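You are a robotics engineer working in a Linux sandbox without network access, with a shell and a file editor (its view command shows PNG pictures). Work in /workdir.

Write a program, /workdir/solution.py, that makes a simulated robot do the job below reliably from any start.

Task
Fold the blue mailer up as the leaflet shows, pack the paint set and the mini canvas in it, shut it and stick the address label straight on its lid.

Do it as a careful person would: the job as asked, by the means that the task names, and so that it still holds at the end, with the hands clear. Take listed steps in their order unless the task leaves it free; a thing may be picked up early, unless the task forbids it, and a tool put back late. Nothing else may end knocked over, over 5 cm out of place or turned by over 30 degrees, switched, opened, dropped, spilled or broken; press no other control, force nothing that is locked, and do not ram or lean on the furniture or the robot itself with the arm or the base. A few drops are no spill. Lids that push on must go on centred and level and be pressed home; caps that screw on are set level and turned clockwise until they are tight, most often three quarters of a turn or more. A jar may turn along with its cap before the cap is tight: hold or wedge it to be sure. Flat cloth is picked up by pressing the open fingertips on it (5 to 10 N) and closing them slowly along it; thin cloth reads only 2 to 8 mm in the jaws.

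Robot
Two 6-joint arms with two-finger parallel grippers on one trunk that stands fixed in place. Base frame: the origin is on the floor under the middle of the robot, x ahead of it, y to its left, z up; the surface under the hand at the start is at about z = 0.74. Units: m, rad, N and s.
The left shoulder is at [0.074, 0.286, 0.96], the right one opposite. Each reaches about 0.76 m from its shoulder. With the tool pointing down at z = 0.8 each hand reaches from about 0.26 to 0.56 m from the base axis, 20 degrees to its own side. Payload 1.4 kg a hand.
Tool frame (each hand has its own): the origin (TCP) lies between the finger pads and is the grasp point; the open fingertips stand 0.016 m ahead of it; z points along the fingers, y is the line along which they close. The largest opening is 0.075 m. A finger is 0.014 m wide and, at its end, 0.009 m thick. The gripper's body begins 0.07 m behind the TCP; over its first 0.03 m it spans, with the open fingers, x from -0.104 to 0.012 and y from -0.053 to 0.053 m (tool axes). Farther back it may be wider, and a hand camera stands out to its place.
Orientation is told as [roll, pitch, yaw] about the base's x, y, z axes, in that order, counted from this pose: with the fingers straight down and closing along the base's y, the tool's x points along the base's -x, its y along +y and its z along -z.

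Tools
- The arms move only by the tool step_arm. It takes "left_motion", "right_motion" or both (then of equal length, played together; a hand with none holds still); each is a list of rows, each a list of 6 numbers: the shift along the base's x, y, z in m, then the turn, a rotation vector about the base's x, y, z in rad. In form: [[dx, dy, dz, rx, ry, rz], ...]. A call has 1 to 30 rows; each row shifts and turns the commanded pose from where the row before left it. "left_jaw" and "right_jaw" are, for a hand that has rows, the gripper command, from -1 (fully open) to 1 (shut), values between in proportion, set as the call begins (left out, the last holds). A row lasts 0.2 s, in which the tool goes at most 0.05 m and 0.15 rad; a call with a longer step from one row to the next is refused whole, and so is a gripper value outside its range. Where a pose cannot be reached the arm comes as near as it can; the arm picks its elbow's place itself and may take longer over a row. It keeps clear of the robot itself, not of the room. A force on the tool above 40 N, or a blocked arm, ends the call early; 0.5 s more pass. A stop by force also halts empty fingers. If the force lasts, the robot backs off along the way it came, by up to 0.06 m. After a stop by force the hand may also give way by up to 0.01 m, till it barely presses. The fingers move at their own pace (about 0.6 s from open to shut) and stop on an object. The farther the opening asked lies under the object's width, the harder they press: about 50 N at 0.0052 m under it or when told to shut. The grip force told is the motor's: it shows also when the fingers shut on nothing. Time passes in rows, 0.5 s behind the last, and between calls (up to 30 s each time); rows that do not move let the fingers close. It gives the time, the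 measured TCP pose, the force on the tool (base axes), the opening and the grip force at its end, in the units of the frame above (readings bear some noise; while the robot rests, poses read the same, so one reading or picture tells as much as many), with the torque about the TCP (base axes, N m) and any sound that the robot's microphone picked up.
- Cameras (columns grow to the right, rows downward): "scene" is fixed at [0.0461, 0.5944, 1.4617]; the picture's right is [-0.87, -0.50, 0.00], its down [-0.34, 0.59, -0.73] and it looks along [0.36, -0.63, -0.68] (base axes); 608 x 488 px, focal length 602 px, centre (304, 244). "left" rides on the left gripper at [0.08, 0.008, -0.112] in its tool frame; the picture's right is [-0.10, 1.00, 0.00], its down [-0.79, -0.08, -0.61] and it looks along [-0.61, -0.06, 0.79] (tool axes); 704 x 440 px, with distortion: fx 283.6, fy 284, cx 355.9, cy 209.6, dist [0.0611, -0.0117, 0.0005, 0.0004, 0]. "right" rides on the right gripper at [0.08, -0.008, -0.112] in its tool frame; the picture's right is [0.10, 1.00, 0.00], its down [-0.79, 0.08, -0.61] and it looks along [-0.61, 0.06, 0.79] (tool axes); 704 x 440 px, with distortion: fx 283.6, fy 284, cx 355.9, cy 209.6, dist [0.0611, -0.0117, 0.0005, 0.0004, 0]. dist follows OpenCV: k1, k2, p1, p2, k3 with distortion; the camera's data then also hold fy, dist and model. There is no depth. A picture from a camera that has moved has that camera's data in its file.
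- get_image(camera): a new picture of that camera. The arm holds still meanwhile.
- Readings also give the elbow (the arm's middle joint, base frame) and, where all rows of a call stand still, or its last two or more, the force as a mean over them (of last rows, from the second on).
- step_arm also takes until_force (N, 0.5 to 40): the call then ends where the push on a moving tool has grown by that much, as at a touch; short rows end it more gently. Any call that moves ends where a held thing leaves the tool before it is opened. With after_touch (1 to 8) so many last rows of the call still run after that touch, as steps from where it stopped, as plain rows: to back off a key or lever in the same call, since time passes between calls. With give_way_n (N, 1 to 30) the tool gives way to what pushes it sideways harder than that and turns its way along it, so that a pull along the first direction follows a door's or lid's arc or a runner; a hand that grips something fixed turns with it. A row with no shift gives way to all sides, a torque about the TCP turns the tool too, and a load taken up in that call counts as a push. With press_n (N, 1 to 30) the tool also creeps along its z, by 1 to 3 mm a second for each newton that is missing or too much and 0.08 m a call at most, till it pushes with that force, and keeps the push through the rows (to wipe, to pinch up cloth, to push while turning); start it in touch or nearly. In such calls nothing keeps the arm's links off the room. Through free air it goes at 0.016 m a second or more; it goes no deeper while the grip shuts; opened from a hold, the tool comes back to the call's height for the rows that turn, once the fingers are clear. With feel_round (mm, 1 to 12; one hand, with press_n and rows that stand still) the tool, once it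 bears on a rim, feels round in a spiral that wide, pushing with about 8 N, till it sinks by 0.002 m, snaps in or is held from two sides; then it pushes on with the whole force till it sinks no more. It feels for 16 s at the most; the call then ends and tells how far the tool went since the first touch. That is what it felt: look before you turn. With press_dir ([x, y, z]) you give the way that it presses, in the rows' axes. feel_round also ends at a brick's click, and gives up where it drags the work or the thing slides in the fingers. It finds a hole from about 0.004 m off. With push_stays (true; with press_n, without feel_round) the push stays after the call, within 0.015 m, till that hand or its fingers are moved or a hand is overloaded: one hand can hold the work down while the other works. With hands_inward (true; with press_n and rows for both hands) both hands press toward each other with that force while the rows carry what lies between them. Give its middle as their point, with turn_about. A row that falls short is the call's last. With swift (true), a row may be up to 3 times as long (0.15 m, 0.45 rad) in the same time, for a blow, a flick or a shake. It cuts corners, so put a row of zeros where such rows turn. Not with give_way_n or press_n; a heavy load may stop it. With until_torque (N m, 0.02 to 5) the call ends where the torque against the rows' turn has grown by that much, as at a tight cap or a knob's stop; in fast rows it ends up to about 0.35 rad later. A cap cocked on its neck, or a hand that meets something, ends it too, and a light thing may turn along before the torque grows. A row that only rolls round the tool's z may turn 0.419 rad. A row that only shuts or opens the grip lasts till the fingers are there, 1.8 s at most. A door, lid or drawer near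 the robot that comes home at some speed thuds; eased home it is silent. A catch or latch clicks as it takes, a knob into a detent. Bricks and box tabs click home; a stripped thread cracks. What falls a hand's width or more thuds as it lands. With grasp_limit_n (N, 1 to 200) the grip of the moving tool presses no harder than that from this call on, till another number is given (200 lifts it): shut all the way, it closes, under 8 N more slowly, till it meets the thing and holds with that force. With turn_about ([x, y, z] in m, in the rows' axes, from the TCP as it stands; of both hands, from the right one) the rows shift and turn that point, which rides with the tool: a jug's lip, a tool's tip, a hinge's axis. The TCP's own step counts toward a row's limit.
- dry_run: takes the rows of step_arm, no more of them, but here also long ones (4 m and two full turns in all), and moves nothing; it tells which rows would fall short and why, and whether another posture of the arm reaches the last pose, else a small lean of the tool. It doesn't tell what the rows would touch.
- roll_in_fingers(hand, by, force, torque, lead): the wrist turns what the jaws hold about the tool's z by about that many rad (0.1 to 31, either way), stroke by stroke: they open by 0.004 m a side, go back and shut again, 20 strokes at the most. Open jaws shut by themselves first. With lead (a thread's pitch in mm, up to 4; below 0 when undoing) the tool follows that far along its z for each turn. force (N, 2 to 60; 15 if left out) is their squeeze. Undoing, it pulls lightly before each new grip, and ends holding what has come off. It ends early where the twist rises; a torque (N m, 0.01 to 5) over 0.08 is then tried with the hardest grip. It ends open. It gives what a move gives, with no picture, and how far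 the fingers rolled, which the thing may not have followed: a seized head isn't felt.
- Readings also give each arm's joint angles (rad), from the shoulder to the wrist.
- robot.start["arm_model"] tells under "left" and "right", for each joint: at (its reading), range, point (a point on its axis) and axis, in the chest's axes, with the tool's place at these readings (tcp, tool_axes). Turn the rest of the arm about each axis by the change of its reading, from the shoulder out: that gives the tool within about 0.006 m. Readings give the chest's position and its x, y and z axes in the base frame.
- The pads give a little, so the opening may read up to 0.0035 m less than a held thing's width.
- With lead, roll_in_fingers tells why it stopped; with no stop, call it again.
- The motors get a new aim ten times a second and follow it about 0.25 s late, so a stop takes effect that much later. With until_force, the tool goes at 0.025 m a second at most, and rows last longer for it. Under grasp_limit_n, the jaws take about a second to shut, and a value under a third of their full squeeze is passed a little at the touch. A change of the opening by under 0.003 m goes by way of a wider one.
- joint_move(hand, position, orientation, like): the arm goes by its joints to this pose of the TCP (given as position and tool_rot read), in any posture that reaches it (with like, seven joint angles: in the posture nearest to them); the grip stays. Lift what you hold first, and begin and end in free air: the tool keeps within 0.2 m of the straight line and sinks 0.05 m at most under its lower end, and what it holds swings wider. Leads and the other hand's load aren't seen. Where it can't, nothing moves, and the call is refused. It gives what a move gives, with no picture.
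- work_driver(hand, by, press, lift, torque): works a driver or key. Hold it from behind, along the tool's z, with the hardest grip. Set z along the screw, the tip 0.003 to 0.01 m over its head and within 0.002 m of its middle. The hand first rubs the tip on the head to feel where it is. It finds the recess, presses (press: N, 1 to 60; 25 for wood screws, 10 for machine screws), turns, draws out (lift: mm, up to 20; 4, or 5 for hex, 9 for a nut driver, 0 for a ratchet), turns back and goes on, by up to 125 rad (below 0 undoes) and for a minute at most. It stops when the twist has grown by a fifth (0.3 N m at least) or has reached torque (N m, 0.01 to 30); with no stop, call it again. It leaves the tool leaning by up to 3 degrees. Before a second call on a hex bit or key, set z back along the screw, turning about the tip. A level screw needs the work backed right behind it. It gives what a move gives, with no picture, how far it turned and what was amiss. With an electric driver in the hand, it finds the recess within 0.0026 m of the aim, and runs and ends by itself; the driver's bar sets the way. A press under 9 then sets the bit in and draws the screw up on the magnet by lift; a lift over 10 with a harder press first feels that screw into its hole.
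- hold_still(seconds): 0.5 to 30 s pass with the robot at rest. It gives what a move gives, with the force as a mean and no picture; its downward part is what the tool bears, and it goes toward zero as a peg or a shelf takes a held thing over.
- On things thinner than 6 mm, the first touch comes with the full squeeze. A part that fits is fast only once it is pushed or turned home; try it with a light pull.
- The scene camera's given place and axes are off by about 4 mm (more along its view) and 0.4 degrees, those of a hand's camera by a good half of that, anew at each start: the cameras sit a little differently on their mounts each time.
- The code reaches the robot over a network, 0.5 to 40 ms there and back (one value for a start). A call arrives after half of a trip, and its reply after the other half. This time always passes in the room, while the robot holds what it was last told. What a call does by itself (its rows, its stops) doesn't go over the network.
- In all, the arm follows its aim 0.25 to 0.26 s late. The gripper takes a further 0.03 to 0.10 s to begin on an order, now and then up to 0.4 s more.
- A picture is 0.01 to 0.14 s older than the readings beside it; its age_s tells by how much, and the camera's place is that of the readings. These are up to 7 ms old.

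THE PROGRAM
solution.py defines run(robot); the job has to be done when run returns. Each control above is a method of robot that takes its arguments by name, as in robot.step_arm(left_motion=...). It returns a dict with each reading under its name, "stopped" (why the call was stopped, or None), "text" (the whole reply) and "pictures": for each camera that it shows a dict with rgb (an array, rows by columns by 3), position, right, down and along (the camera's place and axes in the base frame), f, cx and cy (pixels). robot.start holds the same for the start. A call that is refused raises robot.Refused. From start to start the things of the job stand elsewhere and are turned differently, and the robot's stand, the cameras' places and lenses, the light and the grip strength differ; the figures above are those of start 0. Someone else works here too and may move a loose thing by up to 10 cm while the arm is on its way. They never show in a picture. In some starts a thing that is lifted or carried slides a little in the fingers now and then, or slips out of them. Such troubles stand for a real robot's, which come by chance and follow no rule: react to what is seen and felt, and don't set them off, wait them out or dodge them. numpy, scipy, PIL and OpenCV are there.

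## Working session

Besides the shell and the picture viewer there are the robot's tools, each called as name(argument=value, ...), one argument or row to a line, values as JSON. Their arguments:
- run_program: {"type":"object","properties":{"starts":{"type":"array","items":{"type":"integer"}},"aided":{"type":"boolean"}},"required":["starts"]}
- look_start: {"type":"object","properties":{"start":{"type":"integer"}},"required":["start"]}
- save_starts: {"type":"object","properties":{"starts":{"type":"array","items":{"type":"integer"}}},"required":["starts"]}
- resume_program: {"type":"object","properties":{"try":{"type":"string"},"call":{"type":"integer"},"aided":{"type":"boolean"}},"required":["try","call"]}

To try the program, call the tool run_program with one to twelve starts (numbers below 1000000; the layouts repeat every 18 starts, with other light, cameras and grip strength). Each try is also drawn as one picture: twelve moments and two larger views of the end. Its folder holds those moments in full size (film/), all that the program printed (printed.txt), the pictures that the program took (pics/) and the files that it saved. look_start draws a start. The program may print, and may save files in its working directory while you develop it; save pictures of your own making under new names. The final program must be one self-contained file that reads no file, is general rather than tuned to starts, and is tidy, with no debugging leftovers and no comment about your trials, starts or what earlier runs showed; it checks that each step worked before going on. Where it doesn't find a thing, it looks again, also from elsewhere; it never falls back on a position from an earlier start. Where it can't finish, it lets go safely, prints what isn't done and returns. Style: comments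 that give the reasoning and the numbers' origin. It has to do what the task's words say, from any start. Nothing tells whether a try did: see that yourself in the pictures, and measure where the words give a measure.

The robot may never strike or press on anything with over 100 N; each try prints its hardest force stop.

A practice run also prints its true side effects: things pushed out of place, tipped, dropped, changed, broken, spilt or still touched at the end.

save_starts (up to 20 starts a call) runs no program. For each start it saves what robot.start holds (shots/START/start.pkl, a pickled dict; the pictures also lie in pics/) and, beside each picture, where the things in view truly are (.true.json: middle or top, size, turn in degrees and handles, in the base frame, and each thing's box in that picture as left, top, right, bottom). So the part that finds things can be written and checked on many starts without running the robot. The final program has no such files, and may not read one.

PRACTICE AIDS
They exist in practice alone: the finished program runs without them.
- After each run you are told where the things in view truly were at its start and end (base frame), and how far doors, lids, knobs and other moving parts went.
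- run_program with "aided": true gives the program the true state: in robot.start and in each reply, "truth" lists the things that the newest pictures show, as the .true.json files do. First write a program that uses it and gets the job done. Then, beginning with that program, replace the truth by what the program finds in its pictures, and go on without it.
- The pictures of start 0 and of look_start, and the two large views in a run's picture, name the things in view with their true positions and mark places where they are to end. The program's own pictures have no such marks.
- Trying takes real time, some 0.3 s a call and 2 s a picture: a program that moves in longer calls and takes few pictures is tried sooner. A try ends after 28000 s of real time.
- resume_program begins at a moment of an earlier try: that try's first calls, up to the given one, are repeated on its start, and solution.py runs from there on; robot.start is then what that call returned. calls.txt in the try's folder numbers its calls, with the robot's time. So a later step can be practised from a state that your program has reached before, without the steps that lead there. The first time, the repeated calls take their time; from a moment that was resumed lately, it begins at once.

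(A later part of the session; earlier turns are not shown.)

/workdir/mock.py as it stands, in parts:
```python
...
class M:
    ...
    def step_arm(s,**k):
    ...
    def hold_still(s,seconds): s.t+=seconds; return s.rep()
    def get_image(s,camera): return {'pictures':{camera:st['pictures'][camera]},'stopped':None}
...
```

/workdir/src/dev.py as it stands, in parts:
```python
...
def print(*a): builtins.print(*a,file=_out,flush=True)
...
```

```bash
cd /workdir; cat src/fold.py
```

```text
def straddle(crease, inner, lean, width, flip):
    """The hand with its jaws across a crease: the inner pad's tip at (outward, up), leaning inward by lean degrees."""
    R = rot(-math.radians(lean) * EY)
    return crease @ tool(np.array([inner[0], 0, inner[1]]) + R[:, 0] * width / 2, -R[:, 2], flip * R[:, 0])


def standing(crease, at, lean, width, flip, above=0.0):
    """The same with the inner finger standing on the card; as it leans it rolls onto its tip's far corner."""
    turn, thick = math.radians(lean), 0.0076
    inner = (at - thick * (1 - math.cos(turn)), CARD / 2 + above + thick * max(0, math.sin(turn)))
    return straddle(crease, inner, lean, width, flip)


SLANTS = [(0, 0)] + list(itertools.product(range(0, 360, 30), (12, 24, 35)))


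def floor_holds(m, states, spots, slants=SLANTS, facings=range(0, 360, 45)):
    """Ways to hold the mailer down with shut fingertips, clear of the panels in all these states."""
    keys = list(itertools.product(spots, slants, facings))
    poses = np.array([m.touching(*spot, m.leaning(*slant, facing), 1) for spot, slant, facing in keys])
    above = poses @ pose([0, 0, -0.1])
    gap = np.min([state.gap(placed(poses, upper(SHUT_HAND, 0.012))) for state in states]
                 + [m.gap(placed(poses @ pose([0, 0, -d]), SHUT_HAND)) for d in (0.03, 0.06, 0.1)], 0)
    return [Way([A, T], SHUT_HAND, key[1][1] * 1e-4 + max(0, 0.009 - g), key=key, presses=True)
            for A, T, key, g in zip(above, poses, keys, gap) if g > 0.005]


class Crease(Step):
    """Folds a flap of the flat blank with one hand.

    One finger holds the card down at the crease, the other takes the flap's cut edge by friction, and the hand
    rocks. Each stroke leaves the flap steeper, until the edge slides up the pad and the jaws shut on the flap.
    """
    ROCK = 42   # less gains too little a stroke against the card's spring-back

    def __init__(self, flap, length, places, goal=None, enough=57):
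        self.flap, self.length, self.places, self.goal, self.enough = flap, length / 1000, places, goal, enough
        self.name = f"crease the {flap if isinstance(flap, str) else flap[0]} flap"
        self.end = ("inner", flap[1]) if flap[0] == "top" else flap

    def done(self, m, tries):
        return m.slope(self.end) > (0.565 * (min(self.goal, 140) - 13) if self.goal and tries < 2 else self.enough)

    def states(self, m):
        return [m, m.folded({self.flap: 90})]

    def ways(self, m):
        ways = []
        for along, flip in itertools.product(self.places, (1, -1)):
            C = m.crease(self.flap, along)
            poses = [standing(C, -0.01, 0, 0.075, flip, 0.075), standing(C, -0.004, 0, 0.075, flip),
                     standing(C, -0.004, self.ROCK, 0.075, flip), standing(C, -0.004, self.ROCK, 0, flip),
                     standing(C, -0.004, 0, 0, flip)]
            if self.goal:
                poses.append(standing(C, -0.048, 30, 0.04, flip))
            balls = [placed(T, upper(OPEN_HAND if k < 3 else SHUT_HAND, 0.03)) for k, T in enumerate(poses)]
            if m.gap(np.vstack(balls), [self.flap, self.end]) > 0.006:
                ways.append(Way(poses, OPEN_HAND, along=along, flip=flip))
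        self.support = [1000 * apply(m.crease(self.flap, along), [out, 0, 0])[:2]
                        for along in self.places for out in (-0.015, 0.02)]
        return ways

    def run(self, bench, arm, way, *_):
        rig = bench.rig

        def aim(lean, width, force=0, above=0.0, at=-0.004):
            C = Mailer(bench.mailer.T).crease(self.flap, way.along)
            T = standing(C, at, lean, width, way.flip, above)
            return arm.loaded(T, -force * EZ, apply(C, [at - 0.004, 0, CARD / 2]) if lean >= 0 else None)

        def rock(width, force):
            rig.move({arm: [aim(lean, width - 0.00012 * lean * (width > 0.01), force)
                            for lean in np.linspace(0, self.ROCK, 6)]}, speed=0.06)

        def come_back():
            rig.play({arm: [aim(self.ROCK, (arm.opening + 0.075) / 2, 10)] + [aim(self.ROCK, 0.075, 5)] * 2},
                     {arm: 0.075})
            rig.move({arm: [aim(self.ROCK, 0.075, 0, 0.004), aim(self.ROCK / 2, 0.075, 0, 0.006),
                            aim(0, 0.075, 0, 0.008)]}, speed=0.1)

        bench.travel(arm, bench.mailer.T @ way.poses[0], 0.075)
        for _ in range(7):
            rest = bench.mailer.slope(self.end)
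            width = self.length * math.cos(math.radians(rest)) + 0.004
            wide = min(0.075, width + 0.012)
            # On the flat card the outer finger must reach down to the table, 3 mm under the inner one.
            lean, at = -3.5 if rest < 10 else 0, -0.004 - (wide - width) / 2
            rig.move({arm: aim(lean, wide, 0, 0.008, at)}, speed=0.15, jaws={arm: wide})
            rig.move({arm: [aim(lean, wide, 0, -0.002, at), aim(lean, wide, 14, 0, at)]}, speed=0.08)
            for _ in range(8):
                ask, before = min(width, arm.opening) - 0.012, arm.opening
                rig.play({arm: [aim(lean, (width + ask) / 2 if rest > 25 else width, 16)] * 2}, {arm: ask},
                         grasp_limit_n=11 if rest < 25 else 16)
                width = min(width + 0.004, arm.opening)
                if width < 0.7 * self.length or (arm.opening > before - 0.003 and arm.squeeze > 7):
                    break
            if width < 0.7 * self.length:
                for width in np.linspace(width, 0, 4)[1:]:
                    rig.play({arm: [aim(0, max(width, CARD), 10, at=-0.004 if width else -0.002)] * 2}, {arm: width},
                             grasp_limit_n=25)
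                rock(CARD, 14)
                rig.move({arm: [aim(20, CARD, 10), aim(0, CARD, 2)]}, speed=0.1)
                rig.play({arm: [aim(0, 0.075, 0, above, -0.0375) for above in (0.002, 0.008, 0.008)]}, {arm: 0.075})
            else:
                rock(width, 20)
                come_back()
            bench.look(arm)
            if bench.mailer.slope(self.end) > self.enough:
                break
        else:
            raise Trouble("a flap doesn't stay up")
        if self.goal:
            self.fold_over(bench, arm, way)
        rig.move({arm: shifted(arm.aim, 0.075 * EZ)}, speed=0.15)
        bench.look(arm)

    def fold_over(self, bench, arm, way):
        """The inner finger holds the card down farther in, and the outer one pushes the flap over toward it."""
        rig, C = bench.rig, bench.mailer.crease(self.flap, way.along)
        rest = math.radians(bench.mailer.angles[self.flap])
        at = -min(0.048, 0.07 - self.length * math.cos(rest))
        hinge = np.array([at - 0.0076, CARD / 2])

        def aim(angle):
            """The outer fingertip on the flap, 0.035 m from the crease."""
            turn = math.radians(angle)
            tip = 0.035 * np.array([math.cos(turn), math.sin(turn)]) + CARD / 2 * np.array([math.sin(turn), -math.cos(turn)])
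            chord = tip - hinge
            lean = math.atan2(chord[1], chord[0])
            width = np.linalg.norm(chord) - 0.0076
            T = standing(C, at, math.degrees(lean), width, way.flip)
            return arm.loaded(T, -14 * EZ, apply(C, [hinge[0], 0, hinge[1]])), width

        rig.move({arm: [standing(C, at, 0, 0.075, way.flip, 0.008), standing(C, at, 0, 0.075, way.flip, -0.002),
                        arm.loaded(standing(C, at, 0, 0.075, way.flip), -12 * EZ)]}, speed=0.08, jaws={arm: 0.075})
        for angle in np.arange(self.goal, 80, -12)[::-1]:
            T, width = aim(angle)
            rig.move({arm: T}, speed=0.08, jaws={arm: width}, grasp_limit_n=40)
        rig.wait(8)
        for angle in (self.goal - 20, 120, 100):
            T, width = aim(angle)
            rig.move({arm: T}, speed=0.1, jaws={arm: width})
        rig.move({arm: standing(C, at, 5, 0.075, way.flip, 0.005)}, speed=0.1, jaws={arm: 0.075})


class BackWall(Step):
    """Lifts the lid by its flap, takes hold of the lid itself and pushes the back wall over with it."""
    name = "fold the back wall"
    support = [(0, 0), (0, 49), (0, -30)]
    LIFT = [(0, 90), (20, 68), (40, 46), (60, 24), (80, 0)]                # back wall, tuck flap
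    PUSH = np.array([(80, 0), (92, -20), (105, -40), (120, -68), (138, -98), (160, -115)])   # back wall, lid
    GOAL = 138   # beyond this the ears' roots meet the side flaps

    def done(self, m, tries):
        return m.angles["back"] > 62

    def pushed(self, m, angle):
        return m.folded({"back": angle, "lid": np.interp(angle, *self.PUSH.T), "tuck": 0})

    def states(self, m):
        return [m.folded({"back": b, "lid": 0, "tuck": t}) for b, t in self.LIFT] + [
            self.pushed(m, 110), self.pushed(m, self.GOAL), m.folded({"back": 76, "lid": -48, "tuck": 15})]

    def holds(self, m):
        # Only a slot is left between the two walls, so the fingers stand with their thin way across it.
        slants = [(math.degrees(math.atan2(v, u)), math.hypot(u, v)) for u in (-20, -10, 0, 10, 20) for v in (-15, -21)]
        return floor_holds(m, self.states(m), [("floor", u, v) for u in (-45, -25, 0, 25, 45) for v in (-8, -14, -20)], slants,
                           (0, 180))

    def ways(self, m):
        ways = []
        for u, flip, tilt in itertools.product((-25, 25), (1, -1), (0, -20, 20)):
            first = m.grasping("tuck", u, 210, flip, tilt)
            lift = [m.folded({"back": b, "lid": 0, "tuck": t}).grasping("tuck", u, 210, flip, tilt) for b, t in self.LIFT]
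            push = [self.on_lid(m, b, u, 182, flip, tilt, bias) for b, bias in ((80, 22), (110, 0), (self.GOAL, 0))]
            last = self.released(m, u, 182, flip, tilt)
            poses = [shifted(first, -0.06 * first[:3, 2]), first] + lift[::2] + push + [shifted(last, -0.085 * last[:3, 2])]
            if self.pushed(m, 110).gap(placed(push[1], AJAR_HAND), ["lid", "tuck"]) > 0.004:
                ways.append(Way(poses, AJAR_HAND, abs(tilt) * 1e-4, u=u, flip=flip, tilt=tilt))
        return ways

    def released(self, m, u, v, flip, tilt):
        return m.folded({"back": 88, "lid": -50}).grasping("lid", u, v, flip, tilt)

    def on_lid(self, m, angle, u, v, flip, tilt, bias=0):
        """The grasp on the lid; bias turns the hand so that it bends the lid backward."""
        m = self.pushed(m, angle)
        return turn_about(m.at("lid", 0, v + 10), m.way("lid", -1, 0, 0), math.radians(bias)) @ m.grasping(
            "lid", u, v, flip, tilt)

    def run(self, bench, arm, way, holder, hold):
        rig, m = bench.rig, bench.mailer
        how = (way.flip, way.tilt)
        bench.press(holder, hold, 16)
        bench.travel(arm, m.T @ way.poses[0], 0.03)
        rig.move({arm: m.T @ way.poses[1]}, speed=0.1)
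        rig.grip({arm: 0}, grasp_limit_n=200)
        rig.move({arm: [m.folded({"back": b, "lid": 0, "tuck": t}).grasping("tuck", way.u, 210, *how)
                        for b, t in self.LIFT]}, speed=0.1)
        rig.grip({arm: 0.008})
        rig.move({arm: self.on_lid(m, 80, way.u, 182, *how)}, speed=0.06)
        rig.grip({arm: 0})
        wall = 0.0592

        def tips():
            return apply(inv(m.crease("back")), tip_of(arm.now()))[[0, 2]]

        depth = np.linalg.norm(tips()) - wall + 0.001
        v = 108.2 + 1000 * depth

        def wall_angle():
            bend = math.acos(np.clip((tips() @ tips() - wall ** 2 - depth ** 2) / (2 * wall * depth), -1, 1))
            return math.degrees(math.atan2(*tips()[::-1]) + math.atan2(depth * math.sin(bend), wall + depth * math.cos(bend)))

        def aim(angle, bias=0):
            """With the load that the two creases put on the hand."""
            now = self.pushed(m, angle)
            bend = -now.angles["lid"]
            twist = crease_moment(0.157, bend)
            push = (crease_moment(0.17, angle) + twist) / wall * now.way("back", 0, 0, 1)
            return arm.loaded(self.on_lid(m, angle, way.u, v, *how, bias), 0.7 * push, now.at("lid", way.u, 108.2),
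                              0.7 * twist * now.way("lid", -1, 0, 0))

        # Wall and lid are in line and could give either way: pull them taut and bend the lid back first.
        taut = -0.004 * self.on_lid(m, 80, way.u, v, *how)[:3, 2]
        rig.move({arm: [shifted(self.on_lid(m, 80, way.u, v, *how, bias), taut) for bias in (0, 22)]}, speed=0.08)
        angle = 122
        rig.move({arm: [aim(92, 18), aim(105, 10), aim(angle, 3)]}, speed=0.06)
        for _ in range(6):
            if wall_angle() > self.GOAL - 1.5:
                break
            angle = min(angle + 0.8 * (self.GOAL - wall_angle()), 150)
            rig.move({arm: [aim(angle)] * 2}, speed=0.06)
        rig.wait(8)
        rig.move({arm: [self.on_lid(m, angle, way.u, v, *how) for angle in (130, 110)]
                  + [self.released(m, way.u, v, *how)]}, speed=0.08)
        rig.grip({arm: 0.02})
        rig.move({arm: shifted(arm.aim, -0.085 * arm.aim[:3, 2])}, speed=0.15)
        bench.let_go(holder)
        bench.look(arm)


def side_holds(m, states, side):
    """Holds at the far end from the side that is being worked on."""
    spot = (("outer", -side), -side * 118, 0) if m.angles["outer", -side] < 8 else ("floor", -side * 45, -5)
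    slants = [(0, 0)] + [(90 + side * (90 + turn), lean) for turn in (-50, 0, 50) for lean in (14, 26)]
    return floor_holds(m, states, [spot], slants)


class Ear(Step):
    """Pushes an ear round its upright crease with the shut fingers."""
    # Low down and half way out: pushed higher up, the ear would bend its wall open again.
    OUT, UP, GOAL = 29, 9, 140

    def __init__(self, wall, side):
        self.ear, self.side, self.name = (wall + " ear", side), side, f"turn a {wall} ear in"
        self.spot = (side * (85 + self.OUT), (49 + self.UP) * (1 if wall == "back" else -1))

    def done(self, m, tries):
        return m.angles[self.ear] > 60

    def pushing(self, m, angle, axes):
        return m.folded({self.ear: angle}).touching(self.ear, *self.spot, axes, level=True)

    def holds(self, m):
        return side_holds(m, [m], self.side)

    def ways(self, m):
        ways, start = [], m.angles[self.ear] - 16
        last = m.folded({self.ear: self.GOAL})
        for slant, facing in itertools.product(SLANTS, range(0, 360, 30)):
            axes = m.leaning(*slant, facing)
            # At the end of the stroke it must be the fingertips that touch, not the fingers higher up.
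            if np.linalg.norm(tip_of(self.pushing(m, self.GOAL, axes)) - last.at(self.ear, *self.spot)) < 0.011:
                poses = [self.pushing(m, angle, axes) for angle in (start, 25, 62, 100, self.GOAL)]
                poses = np.array([poses[0] @ pose([0, 0, -0.08])] + poses + [poses[2] @ pose([0, 0, -0.08])])
                gap = min(m.gap(placed(poses, upper(SHUT_HAND, 0.004)), [self.ear]).min(),
                          m.gap(placed(poses[0] @ pose([0, 0, 0.04]), SHUT_HAND)) + 0.003)
                if gap > 0.003:
                    ways.append(Way(poses, SHUT_HAND, max(0, 0.008 - gap), slant=slant, facing=facing))
        return sorted(ways, key=lambda way: way.cost + 1e-4 * way.slant[1])[:24]

    def run(self, bench, arm, way, holder, hold):
        rig, m = bench.rig, bench.mailer
        axes = m.leaning(*way.slant, way.facing)
        bench.press(holder, hold, 16)
        bench.travel(arm, m.T @ way.poses[0], 0)
        rig.move({arm: m.T @ way.poses[1]}, speed=0.08)
        rig.move({arm: [self.pushing(m, angle, axes) for angle in np.linspace(m.angles[self.ear], self.GOAL, 8)]},
                 speed=0.07)
        rig.wait(4)
        rig.move({arm: [self.pushing(m, angle, axes) for angle in (120, 100, 80, 62)]}, speed=0.08)
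        rig.move({arm: m.T @ way.poses[-1]}, speed=0.15)
        bench.let_go(holder)
        bench.look(arm)


def with_side(m, side, outer, slope):
    """The mailer with an outer wall at one angle and the inner wall at another slope."""
    # The narrow strip on top hardly bends until the inner wall bears on the ears.
    top = np.interp(slope - outer, [0, 135, 180], [0, 12, 65])
    return m.folded({("outer", side): outer, ("top", side): top, ("inner", side): slope - outer - top})


class OuterWall(Step):
    """Lifts an outer wall off the table by its inner wall, so that a finger gets under it."""
    name = "raise a side wall"
    LIFT = [(0, 80), (20, 86), (40, 94), (60, 104), (80, 115)]   # outer wall, slope of the inner wall

    def __init__(self, side):
        self.side = side

    def done(self, m, tries):
        return m.angles["outer", self.side] > 25

    def states(self, m):
        return [m, with_side(m, self.side, *self.LIFT[-1])]

    def holds(self, m):
        return side_holds(m, self.states(m), self.side)

    def ways(self, m):
        ways, inner = [], ("inner", self.side)
        for v, flip, tilt in itertools.product((-15, 15), (1, -1), (0, -20, 20)):
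            states = [with_side(m, self.side, *at) for at in [(0, 65)] + self.LIFT + [(40, 90)]]
            poses = [state.grasping(inner, self.side * 188, v, flip, tilt) for state in states]
            poses = np.array([poses[0] @ pose([0, 0, -0.05])] + poses + [poses[-1] @ pose([0, 0, -0.05])])
            own = [(part, self.side) for part in ("outer", "top", "inner")]
            gap = min(m.gap(placed(poses, AJAR_HAND), own).min(), m.gap(placed(poses[:2], OPEN_HAND), own).min())
            if gap > 0.006:
                ways.append(Way(poses, AJAR_HAND, abs(tilt) * 1e-4))
        return ways

    def run(self, bench, arm, way, holder, hold):
        rig, poses = bench.rig, list(bench.mailer.T @ way.poses)
        bench.press(holder, hold, 16)
        bench.travel(arm, poses[0], 0.075)
        rig.move({arm: poses[1]}, speed=0.1)
        rig.play({arm: [arm.aim] * 8}, {arm: 0}, grasp_limit_n=40)
        rig.move({arm: poses[2:-2]}, speed=0.08)
        rig.move({arm: poses[-2]}, speed=0.1)
        rig.grip({arm: 0.03})
        rig.move({arm: poses[-1]}, speed=0.15)
        bench.let_go(holder)
        bench.look(arm)


class RollOver(Step):
    """One finger tips the inner wall over, the other gets under the outer wall, and the jaws shut on both."""
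    name = "roll a side wall over"
    REACH = 38   # mm down the inner wall that its finger pushes
    CLOSE = [(65, 175, 38), (90, 185, 28), (90, 205, 22), (90, 225, 15), (90, 245, 8), (90, 270, 0)]   # outer, slope, lean

    def __init__(self, side):
        self.side = side

    def done(self, m, tries):
        return m.slope(("inner", self.side)) > 245

    def states(self, m):
        return [m, with_side(m, self.side, 90, 180)]

    def holds(self, m):
        return side_holds(m, self.states(m), self.side)

    def jaws(self, m, v, flip, outer, slope, lean, width=None):
        """The hand's pose and opening with one finger on the inner wall and the other at the outer wall."""
        s = self.side
        m = with_side(m, s, outer, slope)
        R = m.crease(("outer", s))[:3, :3] @ rot(math.radians(lean) * EY)
        out, up, face = R[:, 0], R[:, 2], m.way(("inner", s), 0, 0, -1)
        tip = m.at(("inner", s), s * (154.1 + self.REACH), v, 0) + 0.0076 * max(0, out @ face) * face
        if width is None:
            wall = np.array([m.at(("outer", s), s * u, v, 0) - tip for u in np.linspace(100, 148.8, 25)])
            width = (wall @ out)[wall @ up >= min(0, (wall @ up).max())].max()
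        return tool(tip + out * width / 2, -up, flip * out), width

    def stroke(self, m, v, flip):
        outer, slope = m.angles["outer", self.side], m.slope(("inner", self.side))
        width = self.jaws(m, v, flip, outer + 5, 168, 45)[1] + 0.005
        keys = [(outer, slope - 22, 45, width), (outer, (slope + 168) / 2, 45, width), (outer + 5, 168, 45, width)]
        return [self.jaws(m, v, flip, *key) for key in keys + self.CLOSE]

    def ways(self, m):
        ways = []
        own = [(part, self.side) for part in ("outer", "top", "inner", "front ear", "back ear")]
        for v, flip in itertools.product((-18, 0, 18), (1, -1)):
            stroke = self.stroke(m, v, flip)
            poses = [T for T, _ in stroke]
            gap = min(m.gap(placed(T, hand_shape(width)), own) for T, width in stroke)
            if gap > 0.003:
                poses = [poses[0] @ pose([0, 0, -0.03])] + poses + [poses[-1] @ pose([0, 0, -0.06])]
                ways.append(Way(poses, hand_shape(0.045), max(0, 0.01 - gap), v=v, flip=flip))
        return ways

    def run(self, bench, arm, way, holder, hold):
        rig, m = bench.rig, bench.mailer
        stroke = self.stroke(m, way.v, way.flip)
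        bench.press(holder, hold, 16)
        bench.travel(arm, m.T @ way.poses[0], stroke[0][1])
        for T, width in stroke:
            rig.move({arm: T}, speed=0.05, jaws={arm: width}, grasp_limit_n=25)
            debug_look(bench, arm, round(width * 1000))
        rig.grip({arm: 0}, grasp_limit_n=15)
        debug_look(bench, arm, 'squeezed')
        rig.move({arm: shifted(arm.aim, -0.008 * EZ)}, speed=0.02)
        debug_look(bench, arm, 'down')
        rig.grip({arm: 0.03})
        debug_look(bench, arm, 'open')
        rig.move({arm: m.T @ way.poses[-1]}, speed=0.1)
        bench.let_go(holder)
        bench.look(arm)
```

```bash
cd /workdir; cat x.py e40.py e42.py src/dev.py build.py t7.py st.py; cat src/blank.py src/survey.py
```

```text
def short(n):
    w=n[12:].split(); s={'left':-1,'right':1}.get(w[0])
    k=' '.join(w[1:] if s else w); k={'front wall':'front','back wall':'back','tuck flap':'tuck','lid wing':'wing','outer wall':'outer','wall top':'top','inner wall':'inner'}.get(k,k)
    return (k,s) if s else k
def debug(*a): print(*[round(v,3) if isinstance(v,float) else v for v in a])
def peek(b,arm=None):
    r=b.rig.robot; n0=r.n
    for c in ([arm.hand] if arm else [])+['scene']:
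        b.rig.look(c)
        if arm and r.truth['blue mailer']['n']==r.n: break
    for v in r.truth.values():
        if v['n']>n0: v['n']=r.n
    return r.truth['blue mailer']
def sounds(b):
    r=b.rig.robot; k=getattr(r,'heard',0) if 'heard' in r.__dict__ else 0; r.heard=len(r.log)
    return ' '.join(l for _,_,x in r.log[k:] for l in x.get('text','').splitlines() if 'sound' in l.lower() or 'click' in l.lower())
def debug_look(b,arm,*a):
    m=peek(b,arm); M=b.mailer.T
    debug('  ',*a,(tip_of(inv(M)@arm.now())*1000).round(1),(arm.force@M[:3,:3]).round(0),round(arm.opening*1000,1),round(arm.squeeze),b.rig.robot.angles(),m['centre'][:2],m['yaw'],m['tilt'] or '',b.rig.reply.get('stopped') or '',sounds(b))
def true_look(b,arm=None):
    m=peek(b,arm); r=b.rig.robot; yaw=np.radians(m['yaw']); B=b.mailer.T
    if np.cos(yaw)*B[0,0]+np.sin(yaw)*B[1,0]<0: yaw+=np.pi
    b.mailer=Mailer(b.G@on_table(*m['centre'][:2],yaw),b.mailer.angles|{short(n):t['now'] for n,t in r.truth.items() if 'now' in t and t['n']==r.n})
    debug('   look',r.angles(),m['centre'][:2],m['yaw'],m['tilt'] or '','' if m['n']==r.n else 'OLD',sounds(b))
Bench.look=true_look
def room10():
    c=Room.cells(); h=np.zeros(Room.SHAPE); h=np.where(c[...,0]>0.59,np.minimum(0.3,0.02+(c[...,0]-0.59)*3),h); h[c[...,1]<-0.50]=0.18
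    room=Room(h,c[...,0]>0.19)
    bx=lambda x,y,a,s: (pose([x,y,TABLE+s[2]/2],rot(np.radians(a)*EZ)),np.array(s)/2)
    room.set_things([bx(0.39,0.245,0,(0.145,0.12,0.076)),bx(0.496,-0.4,36,(0.11,0.038,0.018)),bx(0.255,-0.41,147,(0.076,0.051,0.017))]); return room
def begin(robot):
    rig,ex=restore(robot); b=Bench(rig,room10(),Mailer(ex['B'],ex.get('angles'))); b.G=ex['G']
    for a in b.arms: a.read(robot.start)
    b.look(); return b,rig,rig.left,rig.right
def keep(b,name): mark(b.rig,name,B=b.mailer.T,G=b.G,angles=b.mailer.angles)
def creases():
    return [Crease('front',59.2,(-30,30),147),Crease('tuck',52.3,(-25,25))]+[Crease(('inner',s),57.9,(-22,22),enough=29) for s in (1,-1)]+[Crease(('wing',s),51,(163.7,),162) for s in (1,-1)]
def main(robot):
    b,rig,L,R=begin(robot)
    b.do(creases()); keep(b,'b')
    b.do([BackWall()]); keep(b,'c')
    b.do([Ear(w,s) for w in ('front','back') for s in (1,-1)]); keep(b,'d')
    b.do([OuterWall(1)]); keep(b,'e')
    roll(b,1,0) or roll(b,1,1); keep(b,'f')
def roll(b,side,variant):
    rig=b.rig; self=RollOver(side)
    step,(arm,way,holder,hold)=b.arrange([self]); m=b.mailer; print('variant',variant,arm.hand,way.v,way.flip)
    self.REACH=46
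    stroke = self.stroke(m, way.v, way.flip)
    b.press(holder, hold, 16); b.travel(arm, m.T @ way.poses[0], stroke[0][1])
    for T, width in stroke[:-1]: rig.move({arm: T}, speed=0.08, jaws={arm: width}, grasp_limit_n=25)
    T=stroke[-1][0]; rig.move({arm:T}); debug_look(b,arm,'end'); rig.move({arm:T})
    if variant==0:
        for F in (15,25,40,200):
            rig.play({arm:[T]*6},{arm:0},grasp_limit_n=F); debug_look(b,arm,F)
        for F in (10,20,30):
            rig.move({arm:[arm.loaded(T,-F*EZ)]*3},speed=0.02); debug_look(b,arm,'down',F)
        rig.wait(10); debug_look(b,arm,'w')
    else:
        T=shifted(T,0.012*EZ); rig.move({arm:T}); rig.play({arm:[T]*6},{arm:0},grasp_limit_n=25); debug_look(b,arm,'sq')
        for k in range(1,5):
            rig.move({arm:[arm.loaded(shifted(T,-0.004*k*EZ),-25*EZ)]*3},speed=0.02); debug_look(b,arm,'down',k)
        T=shifted(T,-0.012*EZ); C=m.crease(('outer',side))
        for a in (8,-8,12,-12):
            rig.move({arm:arm.loaded(turn_about(C[:3,3],C[:3,1],np.radians(a))@T,-25*EZ)},speed=0.05,jaws={arm:0},grasp_limit_n=40); debug_look(b,arm,'rock',a)
    rig.move({arm:T}); rig.grip({arm:0.03}); debug_look(b,arm,'open')
    rig.move({arm: m.T @ way.poses[-1]}, speed=0.1); b.let_go(holder); b.look(arm)
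    return b.mailer.slope(('inner',side))>250
def presses(m,side,vs):
    full=m.folded({('outer',side):90,('top',side):75,('inner',side):105}); out=[]
    for v,slant,facing in itertools.product(vs,[(0,0)]+list(itertools.product(range(0,360,30),(15,30,45))),range(0,360,30)):
        T=with_tip(full.at('floor',side*82.5,v,66),full.leaning(*slant,facing)); out.append((T,(v,slant,facing)))
    return full,out
class Roll2(RollOver):
    def ways(s,m): return [w for w in RollOver.ways(s,m) if w.v!=0]
def main(robot):
    b,rig,L,R=begin(robot)

    side=1; self=Roll2(side)
    step,(arm,way,holder,hold)=b.arrange([self]); m=b.mailer; print(arm.hand,way.v,way.flip)
    self.REACH=40
    stroke = self.stroke(m, way.v, way.flip)
    b.press(holder, hold, 16); b.travel(arm, m.T @ way.poses[0], stroke[0][1])
    for T, width in stroke[:-1]:
        rig.move({arm: T}, speed=0.08, jaws={arm: width}, grasp_limit_n=25); debug_look(b,arm,round(width*1000))
    T=stroke[-1][0]; rig.move({arm:T},jaws={arm:0.011}); rig.play({arm:[T]*6}); debug_look(b,arm,'end')
    b.let_go(holder); keep(b,'f')
    full,opts=presses(m,side,(-np.sign(way.v)*25,-np.sign(way.v)*35)); best=(-1,)
    mine=arm.kin.shape(T,hand_shape(0.011))
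    for P,key in opts:
        if min(holder.room(P),holder.room(shifted(P,0.04*EZ)))<0.008: continue
        balls=holder.kin.shape(P,SHUT_HAND)
        g=min(gap_between(mine,balls),b.room.gap(balls),0.025)-key[1][1]*1e-4
        if g>best[0]: best=(g,P,key)
    print(best[0],best[2]); P=best[1]; b.mailer=full
    b.travel(holder,P@pose([0,0,-0.04]),0); rig.move({holder:shifted(P,0.004*EZ)},speed=0.05); debug_look(b,holder,'over')
    for F in (5,10,15,20,25,30):
        rig.move({holder:[holder.loaded(shifted(P,-0.002*EZ),-F*EZ)]*3},speed=0.02); debug_look(b,holder,F)
    rig.wait(8); debug_look(b,holder,'w')
    rig.move({holder:shifted(P,0.01*EZ)},speed=0.05); debug_look(b,holder,'up')
    rig.grip({arm:0.03}); debug_look(b,arm,'open')
    rig.move({holder:P@pose([0,0,-0.06])}); rig.move({arm: m.T @ way.poses[-1]}, speed=0.1); b.look(arm)


import pickle,base64,builtins,traceback
np.set_printoptions(precision=2,suppress=True,linewidth=200)
_out=open('out.txt','w')
def print(*a): builtins.print(*a,file=_out,flush=True)
class Rec:
    """development only: records all replies"""
    def __init__(s, robot):
        s.r=robot; s.start=robot.start; s.Refused=robot.Refused; s.log=[('start',{},robot.start)]; s.n=N0; s.truth={}; s.marks={}; s.last={}
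        s.see(robot.start)
    def see(s,r):
        for t in r.get('truth',[]): s.truth[t['name']]=dict(t,n=s.n)
    def __getattr__(s,name):
        f=getattr(s.r,name)
        def g(**k):
            s.n+=1; r=f(**k); s.see(r)
            rr=dict(r,n=s.n)
            if 'pictures' in rr:
                rr['pictures']={c:dict(p,rgb=cv2.imencode('.png',np.asarray(p['rgb']))[1]) for c,p in rr['pictures'].items()}
            s.log.append((name,k,rr)); return r
        return g
    def angles(s):
        return ' '.join(f"{''.join(w[0] for w in n[12:].split())}={t['now']:.0f}" for n,t in sorted(s.truth.items()) if 'now' in t and t['n']==s.n and abs(t['now']-s.last.get(n,0))>1.5 and not s.last.update({n:t['now']}))
    def save(s): pickle.dump(s.log,open('log.pkl','wb'))
def mark(rig,name,**extra):
    r=rig.robot; d={h:{k:v for k,v in a.__dict__.items() if k!='kin'} for h,a in rig.arms.items()}
    r.marks[name]=dict(n=r.n,arms=d,kin={h:a.kin.__dict__ for h,a in rig.arms.items()},extra=extra)
    r.marks[name]=pickle.loads(pickle.dumps(r.marks[name]))
    pickle.dump(r.marks,open('marks.pkl','wb')); print('== mark',name,r.n)
def restore(robot):
    rig=Rig.__new__(Rig); rig.robot=robot; rig.arms={}; rig.reply=robot.start; rig.clicks=0
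    for h in HANDS:
        a=Arm.__new__(Arm); a.__dict__.update(STATE['arms'][h]); a.kin=Kinematics.__new__(Kinematics); k=a.kin; k.__dict__.update(STATE['kin'][h]); rig.arms[h]=a
        k.zero,_,o=k.layout(k.tool); k.sense=np.sign([k.axes[0,2],1,1,1,k.axes[4]@o,k.axes[5]@k.tool[:3,2]])
        a.usual_weight=a.weight(a.kin.posture(pose([0.38,0.1*a.side,0.78],DOWN)))[1]
    rig.left,rig.right=rig.arms['left'],rig.arms['right']
    rig.take(robot.start)
    for a in rig.arms.values():
        if np.linalg.norm(a.reading[:3,3]-a.command[:3,3])>0.004: print('anchor',a.hand,(a.reading[:3,3]-a.command[:3,3])*1000); rig.anchor(a)
    return rig,STATE['extra']
def run(robot):
    rec=Rec(robot)
    try: main(rec)
    except Exception: print(traceback.format_exc()); builtins.print('EXC')
    finally: rec.save()
import sys,pickle,base64
# build.py exp.py [run mark]
mods=[l.strip() for l in open('src/ORDER')]
s=''.join(open(f'src/{m}.py').read() for m in mods)
s+='\nN0=0\nSTATE=None\n'+open('src/dev.py').read()
if len(sys.argv)>2:
    m=pickle.load(open(f'runs/{sys.argv[2]}/marks.pkl','rb'))[sys.argv[3]]
    s+=f"\nSTATE=pickle.loads(base64.b64decode({base64.b64encode(pickle.dumps(m))!r}))\nN0={m['n']}\n"
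    print('resume',sys.argv[2],m['n'])
s+=open(sys.argv[1]).read()
compile(s,'solution.py','exec')
open('solution.py','w').write(s)
exec(open('st.py').read())
t=time.time(); b=Bench(rig,room10(),Mailer(on_table(0.345,-0.136,0))); print(time.time()-t)
def slide(arm,way,st): print('  slide',arm.hand,way.name,len(st)); b.mailer=b.mailer.moved(st[-1])
b.slide=slide; b.look=lambda a=None:None; b.park=lambda *a:None
def fake(f): return lambda s,b,*a: setattr(b,'mailer',f(s,b.mailer)) or print('     t',round(time.time()-t))
Crease.run=fake(lambda s,m: m.folded({s.flap:(96 if s.goal>160 else 78) if s.goal else s.enough+7}))
BackWall.run=fake(lambda s,m: s.states(m)[-1]); Ear.run=fake(lambda s,m: m.folded({s.ear:80}))
OuterWall.run=fake(lambda s,m: with_side(m,s.side,38,85)); RollOver.run=fake(lambda s,m: with_side(m,s.side,90,270).folded({('front ear',s.side):90,('back ear',s.side):90}))
b.do(creases()); b.do([BackWall()])
m=b.mailer.moved(np.eye(4))
for s in [Ear(w,s) for w in ('front','back') for s in (1,-1)]: print(s.ear,len(s.ways(m)),len(s.holds(m)))
b.do([Ear(w,s) for w in ('front','back') for s in (1,-1)])
for side in (1,-1):
    for s in (OuterWall(side),RollOver(side)):
        m=b.mailer.moved(np.eye(4)); print(s.name,len(s.ways(m)),len(s.holds(m))); b.do([s])
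exec(open('lg.py').read()); exec(open('x.py').read())
start=pickle.load(open('shots/10/start.pkl','rb'))
class FakeRig: pass
rig=FakeRig(); L,R=rig.left,rig.right=Arm(start,'left'),Arm(start,'right'); rig.arms={'left':L,'right':R}


CARD = 0.003
# The right half of the blank's outline (mm): x along the floor, y towards the lid.
HALF_OUTLINE = np.array([
    (0, -98), (7, -101), (10, -108.2), (85, -108.2), (88, -105.6), (105.6, -104.4), (131, -89.8), (131, -55),
    (128, -52), (131, -50.3), (149.4, -50.3), (149.4, -46), (154, -46), (212, -43), (212, -9), (215, -7),
    (215, 7), (212, 9), (212, 43), (154, 46), (149.4, 46), (149.4, 50.3), (131, 50.3), (128, 52), (131, 55),
    (131, 89.8), (105.6, 104.4), (88, 105.6), (85, 108.2), (79, 109.5), (90, 113.2), (103, 121.2), (116, 134.3),
    (128, 150), (128, 177.4), (79.8, 195.4), (79.4, 202.5), (73.6, 203), (73.7, 235), (71, 243), (66.3, 249.3),
    (59.6, 253.5), (52, 255.3), (0, 255.3)]) / 1000
OUTLINE = np.vstack([HALF_OUTLINE, (HALF_OUTLINE * [-1, 1])[-2:0:-1]])


def edge_points(polygon, step=0.004, shortest=0.012):
    """Points along a counter-clockwise polygon, clear of its corners, and their outward normals."""
    points, normals = [], []
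    for a, b in zip(polygon, np.roll(polygon, -1, 0)):
        length = np.linalg.norm(b - a)
        if length >= shortest:
            t = (b - a) / length
            for s in np.linspace(0.003, length - 0.003, int((length - 0.006) / step) + 1):
                points.append([*(a + t * s), 0])
                normals.append([t[1], -t[0], 0])
    return np.array(points), np.array(normals)


RIM, RIM_NORMALS = edge_points(OUTLINE)


def match_rim(camera, T, blank, reach):
    """Where the flat blank's rim shows against the table, up to reach pixels from where it is expected.

    Gives the rim's points (blank frame), the pixels found and the direction in which each was sought.
    """
    normals = RIM_NORMALS @ blank[:3, :3].T
    # Where the cut face is turned to the camera, its lower edge borders on the table.
    facing = ((T[:3, 3] - apply(blank, RIM)) * normals).sum(1) > 0
    local = RIM + np.where(facing, 0, CARD)[:, None] * EZ
    points = apply(blank, local)
    p = camera.project(points, T)
    t = camera.project(points + 0.001 * np.cross(EZ, normals), T) - p
    n = np.c_[t[:, 1], -t[:, 0]]
    n /= np.linalg.norm(n, axis=1)[:, None] + 1e-9
    n *= np.sign(((camera.project(points + 0.001 * normals, T) - p) * n).sum(1))[:, None]
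    s = np.arange(-reach - 4, reach + 4.01, 0.5)
    pixels = p[:, None] + s[None, :, None] * n[:, None]
    blue, chroma = sample(camera.blue, pixels), sample(camera.chroma, pixels)
    good = (blue[:, :-16] > 0.22) & (blue[:, 16:] < -0.03) & camera.inside(pixels[:, 8:-8], 4)
    drop = (chroma[:, 6:-10] - chroma[:, 10:-6]) * good
    best = np.argmax(drop * (1 - 0.3 * np.abs(s[8:-8]) / reach), 1)
    ok = good[np.arange(len(best)), best]
    window = best[:, None] + np.arange(2, 15)
    weight = np.maximum(-np.diff(np.take_along_axis(chroma, window, 1)), 0) ** 2
    offset = (weight * (s[window][:, :-1] + 0.25)).sum(1) / (weight.sum(1) + 1e-6)
    return local[ok], (p + offset[:, None] * n)[ok], n[ok]


def card_evidence(camera):
    """+1 where the picture shows blue card, -1 where it shows the table, else 0."""
    return (camera.blue > 0.22).astype(np.float32) - (camera.blue < -0.03)


def table_map(camera, image, cell, corner, shape, z=TABLE):
    """An image as seen from straight above; rows run along x, columns along y."""
    points = np.dstack([*(np.indices(shape) * cell + np.reshape(corner, (2, 1, 1))), np.full(shape, z)])
    pixels = camera.project(points)
    seen = camera.inside(pixels) & ((points - camera.T[:3, 3]) @ camera.T[:3, 2] > 0.05)
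    return (sample(image, pixels).T * seen.T).T


def find_blank(cameras):
    """The flat blank's pose to within a centimetre or two, and how well it fits (0 to 1)."""
    cell, corner, half = 0.006, np.array([-0.2, -0.7]), 48
    evidence = sum(table_map(c, card_evidence(c), cell, corner, (200, 234)) for c in cameras)
    evidence = np.clip(evidence, -1, 1)
    best = (0.0, None)
    for yaw in np.radians(np.arange(0, 360, 3)):
        inside = np.zeros((2 * half + 1,) * 2, np.uint8)
        corners = (OUTLINE @ rot(yaw * EZ)[:2, :2].T / cell + half)[:, ::-1]
        cv2.fillPoly(inside, [np.round(corners * 16).astype(np.int32)], 1, shift=4)
        # Card inside the outline counts for it, card in a band round it against it.
        template = 2.0 * inside - cv2.dilate(inside, np.ones((9, 9)))
        score = cv2.matchTemplate(evidence, template.astype(np.float32), cv2.TM_CCORR) / np.abs(template).sum()
        at = np.unravel_index(score.argmax(), score.shape)
        if score[at] > best[0]:
            best = (score[at], on_table(*(corner + (np.array(at) + half) * cell), yaw))
    return best[1], best[0]


GRID = np.array([(x, y, 0) for x in np.arange(-0.24, 0.24, 0.01) for y in np.arange(-0.14, 0.29, 0.01)])
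GRID_SIGN = np.array([cv2.pointPolygonTest(OUTLINE.astype(np.float32), (x, y), False) for x, y, _ in GRID])


def locate_camera(camera, blank, doubt):
    """The camera's pose against the flat blank, with its covariance; None if too little of the rim shows.

    The pose that the camera comes with may be off by doubt (rad).
    """
    evidence = cv2.GaussianBlur(card_evidence(camera), (0, 0), 2)
    points = apply(blank, GRID)

    def overlap(T):
        pixels = camera.project(points, T)
        return (sample(evidence, pixels) * camera.inside(pixels)) @ GRID_SIGN

    T = camera.T
    for span in (doubt, doubt / 3):
        turns = itertools.product(np.linspace(-span, span, 7), np.linspace(-span, span, 7), (-span / 2, 0, span / 2))
        T = max((T @ pose(axes=rot(turn)) for turn in turns), key=overlap)
    for reach in (14, 9, 5, 3, 2):
        local, pixels, normals = match_rim(camera, T, blank, reach)
        if len(local) < 60:
            return None
        # The seventh unknown is how far blur makes the card seem to spread (pixels).
        x, errors, information = least_squares(
            lambda x: np.r_[((camera.project(apply(blank, local), nudged(T, x[:6])) - pixels) * normals).sum(1) + x[6],
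                            8 * (x[6] + 0.55)], np.zeros(7), 1e-6, reach / 5, 2)
        T = nudged(T, x[:6])
    camera.dbg=(x[6],np.median(np.abs(errors)),len(errors))
    if np.median(np.abs(errors)) > 0.6:
        return None
    # The rim's errors go together along each edge, so a pixel each; the rest is the joints' play.
    return inv(blank) @ T, np.linalg.inv(information)[:6, :6] + np.diag([0.0003] * 3 + [0.001] * 3) ** 2


def parked(arm):
    """Out of the cameras' way, above everything that stands on the table."""
    return pose([0.25, arm.side * 0.42, 0.98], DOWN)


def attitude(arm, yaw=0, outward=0, back=0):
    """Tool axes: turned inward by yaw, the wrist then leaning to its own side and to the robot (degrees)."""
    lean = np.radians([-arm.side * outward, -back, 0])
    return rot(lean) @ rot(np.radians(-arm.side * yaw) * EZ) @ DOWN


# The attitudes span those in which the hands later work; every other one is taken from higher up.
SURVEY_ATTITUDES = [(0, 0, 0), (0, 25, -15), (0, 45, 0), (-45, 35, 0), (-70, 15, 10), (-45, 0, 0), (0, -20, 10),
                    (0, 0, 35), (45, 30, 25), (85, 0, 30), (90, 35, 0), (90, 0, 0), (45, 15, -20), (40, 0, 0)]


def survey_pose(arm, lens, blank, axes, clearance):
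    """The pose in this attitude from which the hand's camera sees most of the blank's rim."""
    height = TABLE + clearance - (OPEN_HAND[:, :3] @ axes.T)[:, 2].min()
    rim = apply(blank, RIM[::4])
    # The leaflet stands just behind the blank.
    farthest = max(0.50, rim[:, 0].max())
    options = []
    for x, y in itertools.product(np.arange(0.22, 0.47, 0.03), np.arange(-0.08, 0.27, 0.03)):
        T = pose([x, arm.side * y, height], axes)
        shape = placed(T, OPEN_HAND)
        if shape[:, 0].max() < farthest and gap_to_box(shape, *PLATE) > 0.04:
            pixels = lens.project(rim, T @ arm.mount)
            # The gripper hides the picture's lower half; a view from nearer the middle is sharper.
            seen = lens.inside(pixels, 15) & (pixels[:, 1] < 250)
            options.append((-seen.mean() + 0.5 * np.linalg.norm(T[:2, 3] - rim[:, :2].mean(0)), x, y, T))
    for *_, T in sorted(options)[:25]:
        if arm.kin.margin(arm.kin.posture(T)) > 0.08:
            return T
    return None


def fit_calibration(rig, sightings, blank):
    """Both arms' calibrations and the blank's pose, from camera poses that were seen against the blank."""
    arms = list(rig.arms.values())
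    size = len(Arm.SPREAD)
    weights = {id(c): c.arm.weight(c.q) for c, _, _ in sightings if c.arm}
    whiten = [np.linalg.inv(np.linalg.cholesky(covariance)) for _, _, covariance in sightings]

    def unpack(z):
        fixes = {arm: Arm.USUAL + Arm.SPREAD * z[3 + k * size:3 + (k + 1) * size] for k, arm in enumerate(arms)}
        return on_table(*(np.r_[blank[:2, 3], yaw_of(blank)] + 0.05 * z[:3])), fixes

    def errors(z):
        place, fixes = unpack(z)
        out = [z]
        for (camera, seen, _), W in zip(sightings, whiten):
            arm, T = camera.arm, camera.given
            if arm:
                T = arm.correction(camera.q, fixes[arm], weights[id(camera)]) @ camera.reading @ arm.lens(fixes[arm])
            d = inv(place @ seen) @ T
            out.append(W @ np.r_[d[:3, 3], cv2.Rodrigues(d[:3, :3])[0].ravel()])
        return np.concatenate(out)

    z, left_over, _ = least_squares(errors, np.zeros(3 + 2 * size), 1e-3, 4.0, 3)
    place, fixes = unpack(z)
    for arm in arms:
        command = arm.solve(arm.aim)[0]
        arm.fix = fixes[arm]
        arm.aim = arm.correction(arm.q) @ command
    return place, left_over[len(z):].reshape(-1, 6)


def calibrate(rig):
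    """Finds the flat blank and uses it as the target on which both arms are calibrated."""
    arms = list(rig.arms.values())
    cameras = [Camera(p) for p in rig.robot.start["pictures"].values()]
    rig.swing({arm: parked(arm) for arm in arms})
    scene = rig.look("scene")
    blank, quality = find_blank(cameras + [scene])
    if quality < 0.5:
        raise Trouble("the flat mailer isn't to be seen")
    sightings = []
    found = locate_camera(scene, blank, 0.02)
    if found:
        sightings.append((scene, found[0], found[1] + np.diag([0.004, 0.004, 0.008, 0.007, 0.007, 0.007]) ** 2))
    for arm in arms:
        lens = Camera(rig.robot.start["pictures"][arm.hand])
        for k, angles in enumerate(SURVEY_ATTITUDES):
            # 0.1 m clears the label feeder, the tallest thing near the blank.
            T = survey_pose(arm, lens, blank, attitude(arm, *angles), 0.15 - 0.05 * (k % 4 > 0))
            if T is None:
                print('no pose',arm.hand,angles)
                continue
            rig.swing({arm: T})
            camera = rig.look(arm.hand)
            found = locate_camera(camera, blank, 0.12)
            if found:
                sightings.append((camera, *found))
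        rig.swing({arm: parked(arm)})
    blank, errors = fit_calibration(rig, sightings, blank)
    return blank, sightings
```

```bash
cd /workdir; ./o 064 | tail -30; ./o 065 | tail -30; ./o 066; ./o 063 | tail -60; cat e41.py
```

```text
## runs/064_start10
 look [0.345, -0.136] -1.0 
-- crease the top flap right {'cost': 0.0, 'along': 22, 'flip': 1} None
 look riw=14 [0.335, -0.134] -2.0 
 look riw=31 [0.322, -0.13] -3.0 
 look riw=35 [0.328, -0.127] -3.0 
 look riw=38 rwt=36 [0.328, -0.124] -3.0 
 look [0.328, -0.124] -3.0 
== mark b 109
## runs/065_start10
 look riw=41 rwt=38 [0.328, -0.123] -3.0 
station [ 0.35 -0.12] -40 [25.4] 40.414
 look riw=38 [0.341, -0.125] -40.0 
-- raise a side wall right {'cost': 0.002} ((('outer', -1), -118, 0), (130, 26), 135)
 look riw=31 row=28 rwt=32 [0.341, -0.126] -40.0 
== mark e 129
Traceback (most recent call last):
 File "solution.py", line 1727, in run
 try: main(rec)
 File "solution.py", line 1782, in main
 step,(arm,way,holder,hold)=b.arrange([self]); m=b.mailer; print(arm.hand,way.v,way.flip)
 File "solution.py", line 1196, in arrange
 raise Trouble("there is no room to " + steps[0].name)
<run_path>.Trouble: there is no room to roll a side wall over
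## runs/066_start10
 look riw=31 row=28 rwt=32 [0.341, -0.126] -40.0 
station [ 0.31 -0.11] -77 [21.18] 31.146
 look riw=32 row=24 [0.308, -0.109] -76.0 
right 18 -1
 41 [188.1 17.7 47.2] [1. 1. 1.] 41.3 0 [0.308, -0.109] -76.0 
 41 [141.2 17.1 45. ] [ 3. 4. -2.] 41.3 0 riw=48 row=30 rwt=51 [0.308, -0.109] -76.0 
 41 [122.1 16.7 31.4] [ 1. -0. 3.] 41.3 0 riw=64 row=36 rwt=75 [0.308, -0.109] -76.0 
 42 [95.7 16.8 50.7] [ 4. 4. -2.] 41.4 1 riw=59 row=56 rwt=61 [0.308, -0.109] -76.0 1 
 48 [73.4 17.6 51.4] [ 3. 2. -2.] 47.4 1 riw=51 row=82 rwt=54 [0.308, -0.109] -76.0 
 42 [72.3 18.1 43.6] [1. 1. 2.] 40.8 1 riw=56 row=87 rwt=62 [0.308, -0.109] -76.0 
 33 [75.1 17.8 35.4] [1. 3. 1.] 32.9 1 riw=66 row=85 rwt=74 [0.308, -0.109] -76.0 
 24 [80.2 18. 28.8] [-1. 5. 0.] 26.7 2 riw=74 row=81 rwt=82 [0.308, -0.109] -76.0 
 end [81.7 17.4 25.7] [1. 0. 8.] 14.4 21 riw=94 row=89 rwt=76 [0.308, -0.109] -76.0 
== mark f 165
0.003 (np.int64(-35), (210, 45), 300)
 over [ 81.2 -35.7 70.4] [-4. -1. 2.] 0.0 44 riw=106 row=87 rwt=73 [0.308, -0.107] -76.0 
 5 [ 76.9 -36.2 55.8] [-4. -1. 5.] 0.0 44 riw=99 rwt=82 [0.306, -0.108] -75.0 
 10 [ 77.3 -38.3 52.3] [-7. -1. 13.] 0.0 45 riw=96 row=85 rwt=85 [0.306, -0.108] -74.0 heard: click
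Traceback (most recent call last):
 File "solution.py", line 1727, in run
 try: main(rec)
 File "solution.py", line 1800, in main
 rig.move({holder:[holder.loaded(shifted(P,-0.002*EZ),-F*EZ)]*3},speed=0.02); debug_look(b,holder,F)
 File "solution.py", line 479, in move
 return self.play(paths, jaws, **options)
 File "solution.py", line 464, in play
 raise Trouble(next(line for line in reply["text"].splitlines() if "out of reach" in line))
<run_path>.Trouble: left hand out of reach, approached as far as the arm can: row 2 (row 2: the arm would meet the robot's body; short by 0.003 m and 0.017 rad)
 look liw=21 [0.344, -0.164] -60.0 
 look liw=34 [0.343, -0.163] -60.0 
 look [0.343, -0.163] -60.0 
station [ 0.35 -0.14] -157 [21.7] 38.414
 look [0.346, -0.149] -157.0 
-- crease the wing flap right {'cost': 0.0, 'along': 163.7, 'flip': -1} None
 look llw=21 [0.34, -0.15] -157.0 
 look llw=36 [0.345, -0.15] -157.0 
 look llw=67 [0.339, -0.152] -157.0 
 look llw=96 [0.336, -0.151] -157.0 
== mark b 304
station [ 0.37 -0.12] -179 [21.83] 29.464
 look [0.37, -0.122] -179.0 
-- fold the back wall right {'cost': 0.002, 'u': 25, 'flip': 1, 'tilt': -20} (('floor', 25, -14), (-56.309, 18.027), 0)
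 look bw=77 l=-46 tf=21 [0.37, -0.125] -179.0 
== mark c 332
-- turn a front ear in right {'cost': (0.000), 'slant': (60, 12), 'facing': 30} ((('outer', 1), 118, 0), (-50, 14), 270)
!! left hand out of reach, approached as far as the arm can: row 5 (row 5: the arm would meet the other arm; short by 0.014 m and 0.0 rad)
 look bw=75 fw=63 [0.366, -0.158] 166.0 
-- turn a front ear in left {'cost': 0, 'slant': (240, 12), 'facing': 240} ((('outer', -1), -118, 0), (0, 0), 315)
 look rfe=78 [0.367, -0.157] 165.0 
station [ 0.37 -0.17] -127 [28. 26.6 23.83] 34.414
 look bw=72 l=-49 [0.366, -0.172] -128.0 
-- turn a front ear in left {'cost': 0, 'slant': (180, 12), 'facing': 0} ((('outer', 1), 118, 0), (0, 0), 225)
 look lfe=77 [0.366, -0.172] -128.0 
-- turn a back ear in right {'cost': 0, 'slant': (330, 24), 'facing': 210} ((('outer', -1), -118, 0), (230, 14), 225)
 look rbe=81 [0.366, -0.172] -128.0 
-- turn a back ear in left {'cost': (0.004), 'slant': (240, 35), 'facing': 300} ((('outer', 1), 118, 0), (0, 0), 225)
 look lbe=76 [0.366, -0.172] -128.0 
== mark d 401
-- raise a side wall right {'cost': 0.0} ((('outer', -1), -118, 0), (230, 14), 315)
 look row=31 [0.366, -0.173] -128.0 
== mark e 413
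station [ 0.34 -0.12] 67 [15.] 93.728
 look [0.366, -0.178] -46.0 
station [ 0.35 -0.16] 74 [20.83] 77.394
!! right hand out of reach, approached as far as the arm can: row 17 (row 17: the arm would meet the robot's body; short by 0.003 m and 0.122 rad)
 look [0.366, -0.178] -46.0 
station [ 0.35 -0.13] 67 [19.] 53.843
 look [0.35, -0.134] 66.0 
variant 0 left 18 1
 end [77.6 18. 22.6] [2. 5. 7.] 26.1 1 rbe=90 rfe=90 riw=128 row=90 rwt=26 [0.35, -0.134] 66.0 
 15 [82.1 17.6 19.7] [-1. -1. 4.] 15.1 9 riw=124 rwt=46 [0.35, -0.134] 66.0 
 25 [84.6 18. 18.7] [-1. -2. 3.] 8.3 24 rwt=57 [0.35, -0.134] 66.0 
 40 [84.9 17.4 18.7] [-0. 0. 2.] 7.7 42 riw=122 [0.35, -0.134] 66.0 
 200 [85. 17.3 18.7] [-1. -1. 2.] 7.7 43 [0.35, -0.134] 66.0 
 down 10 [86. 18.1 15.9] [-1. -1. 16.] 7.7 42 [0.35, -0.134] 66.0 
 down 20 [87.6 21.1 12. ] [-1. -0. 28.] 7.7 43 rwt=59 [0.35, -0.134] 66.0 
Traceback (most recent call last):
 File "solution.py", line 1726, in run
 try: main(rec)
 File "solution.py", line 1776, in main
 roll(b,1,0) or roll(b,1,1); keep(b,'f')
 File "solution.py", line 1789, in roll
 rig.move({arm:[arm.loaded(T,-F*EZ)]*3},speed=0.02); debug_look(b,arm,'down',F)
 File "solution.py", line 479, in move
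 return self.play(paths, jaws, **options)
 File "solution.py", line 460, in play
 raise Trouble(stop)
<run_path>.Trouble: stopped in row 6 (left hand): the force on the tool passed its limit at 40 N (the readings are from after the stop); the commanded pose is now the measured one
def main(robot):
    b,rig,L,R=begin(robot)
    b.do([Crease(('top',1),64.7,(-22,22),enough=57)]); keep(b,'b')
```

```bash
cd /workdir; cat > solution.py <<'E'
import time,os
def run(robot):
    t0=time.time(); out=open('out.txt','w')
    for k in range(6):
        robot.step_arm(left_motion=[[0,0,0.001*(-1)**k,0,0,0]]*25)
    t1=time.time()
    for k in range(4): robot.get_image(camera='left')
    t2=time.time()
    robot.hold_still(seconds=30)
    t3=time.time()
    print(round(t0%1000,1),round(t1%1000,1),round(t2%1000,1),round(t3%1000,1),os.getpid(),file=out); out.close()
E
```

```text
(no output)
```

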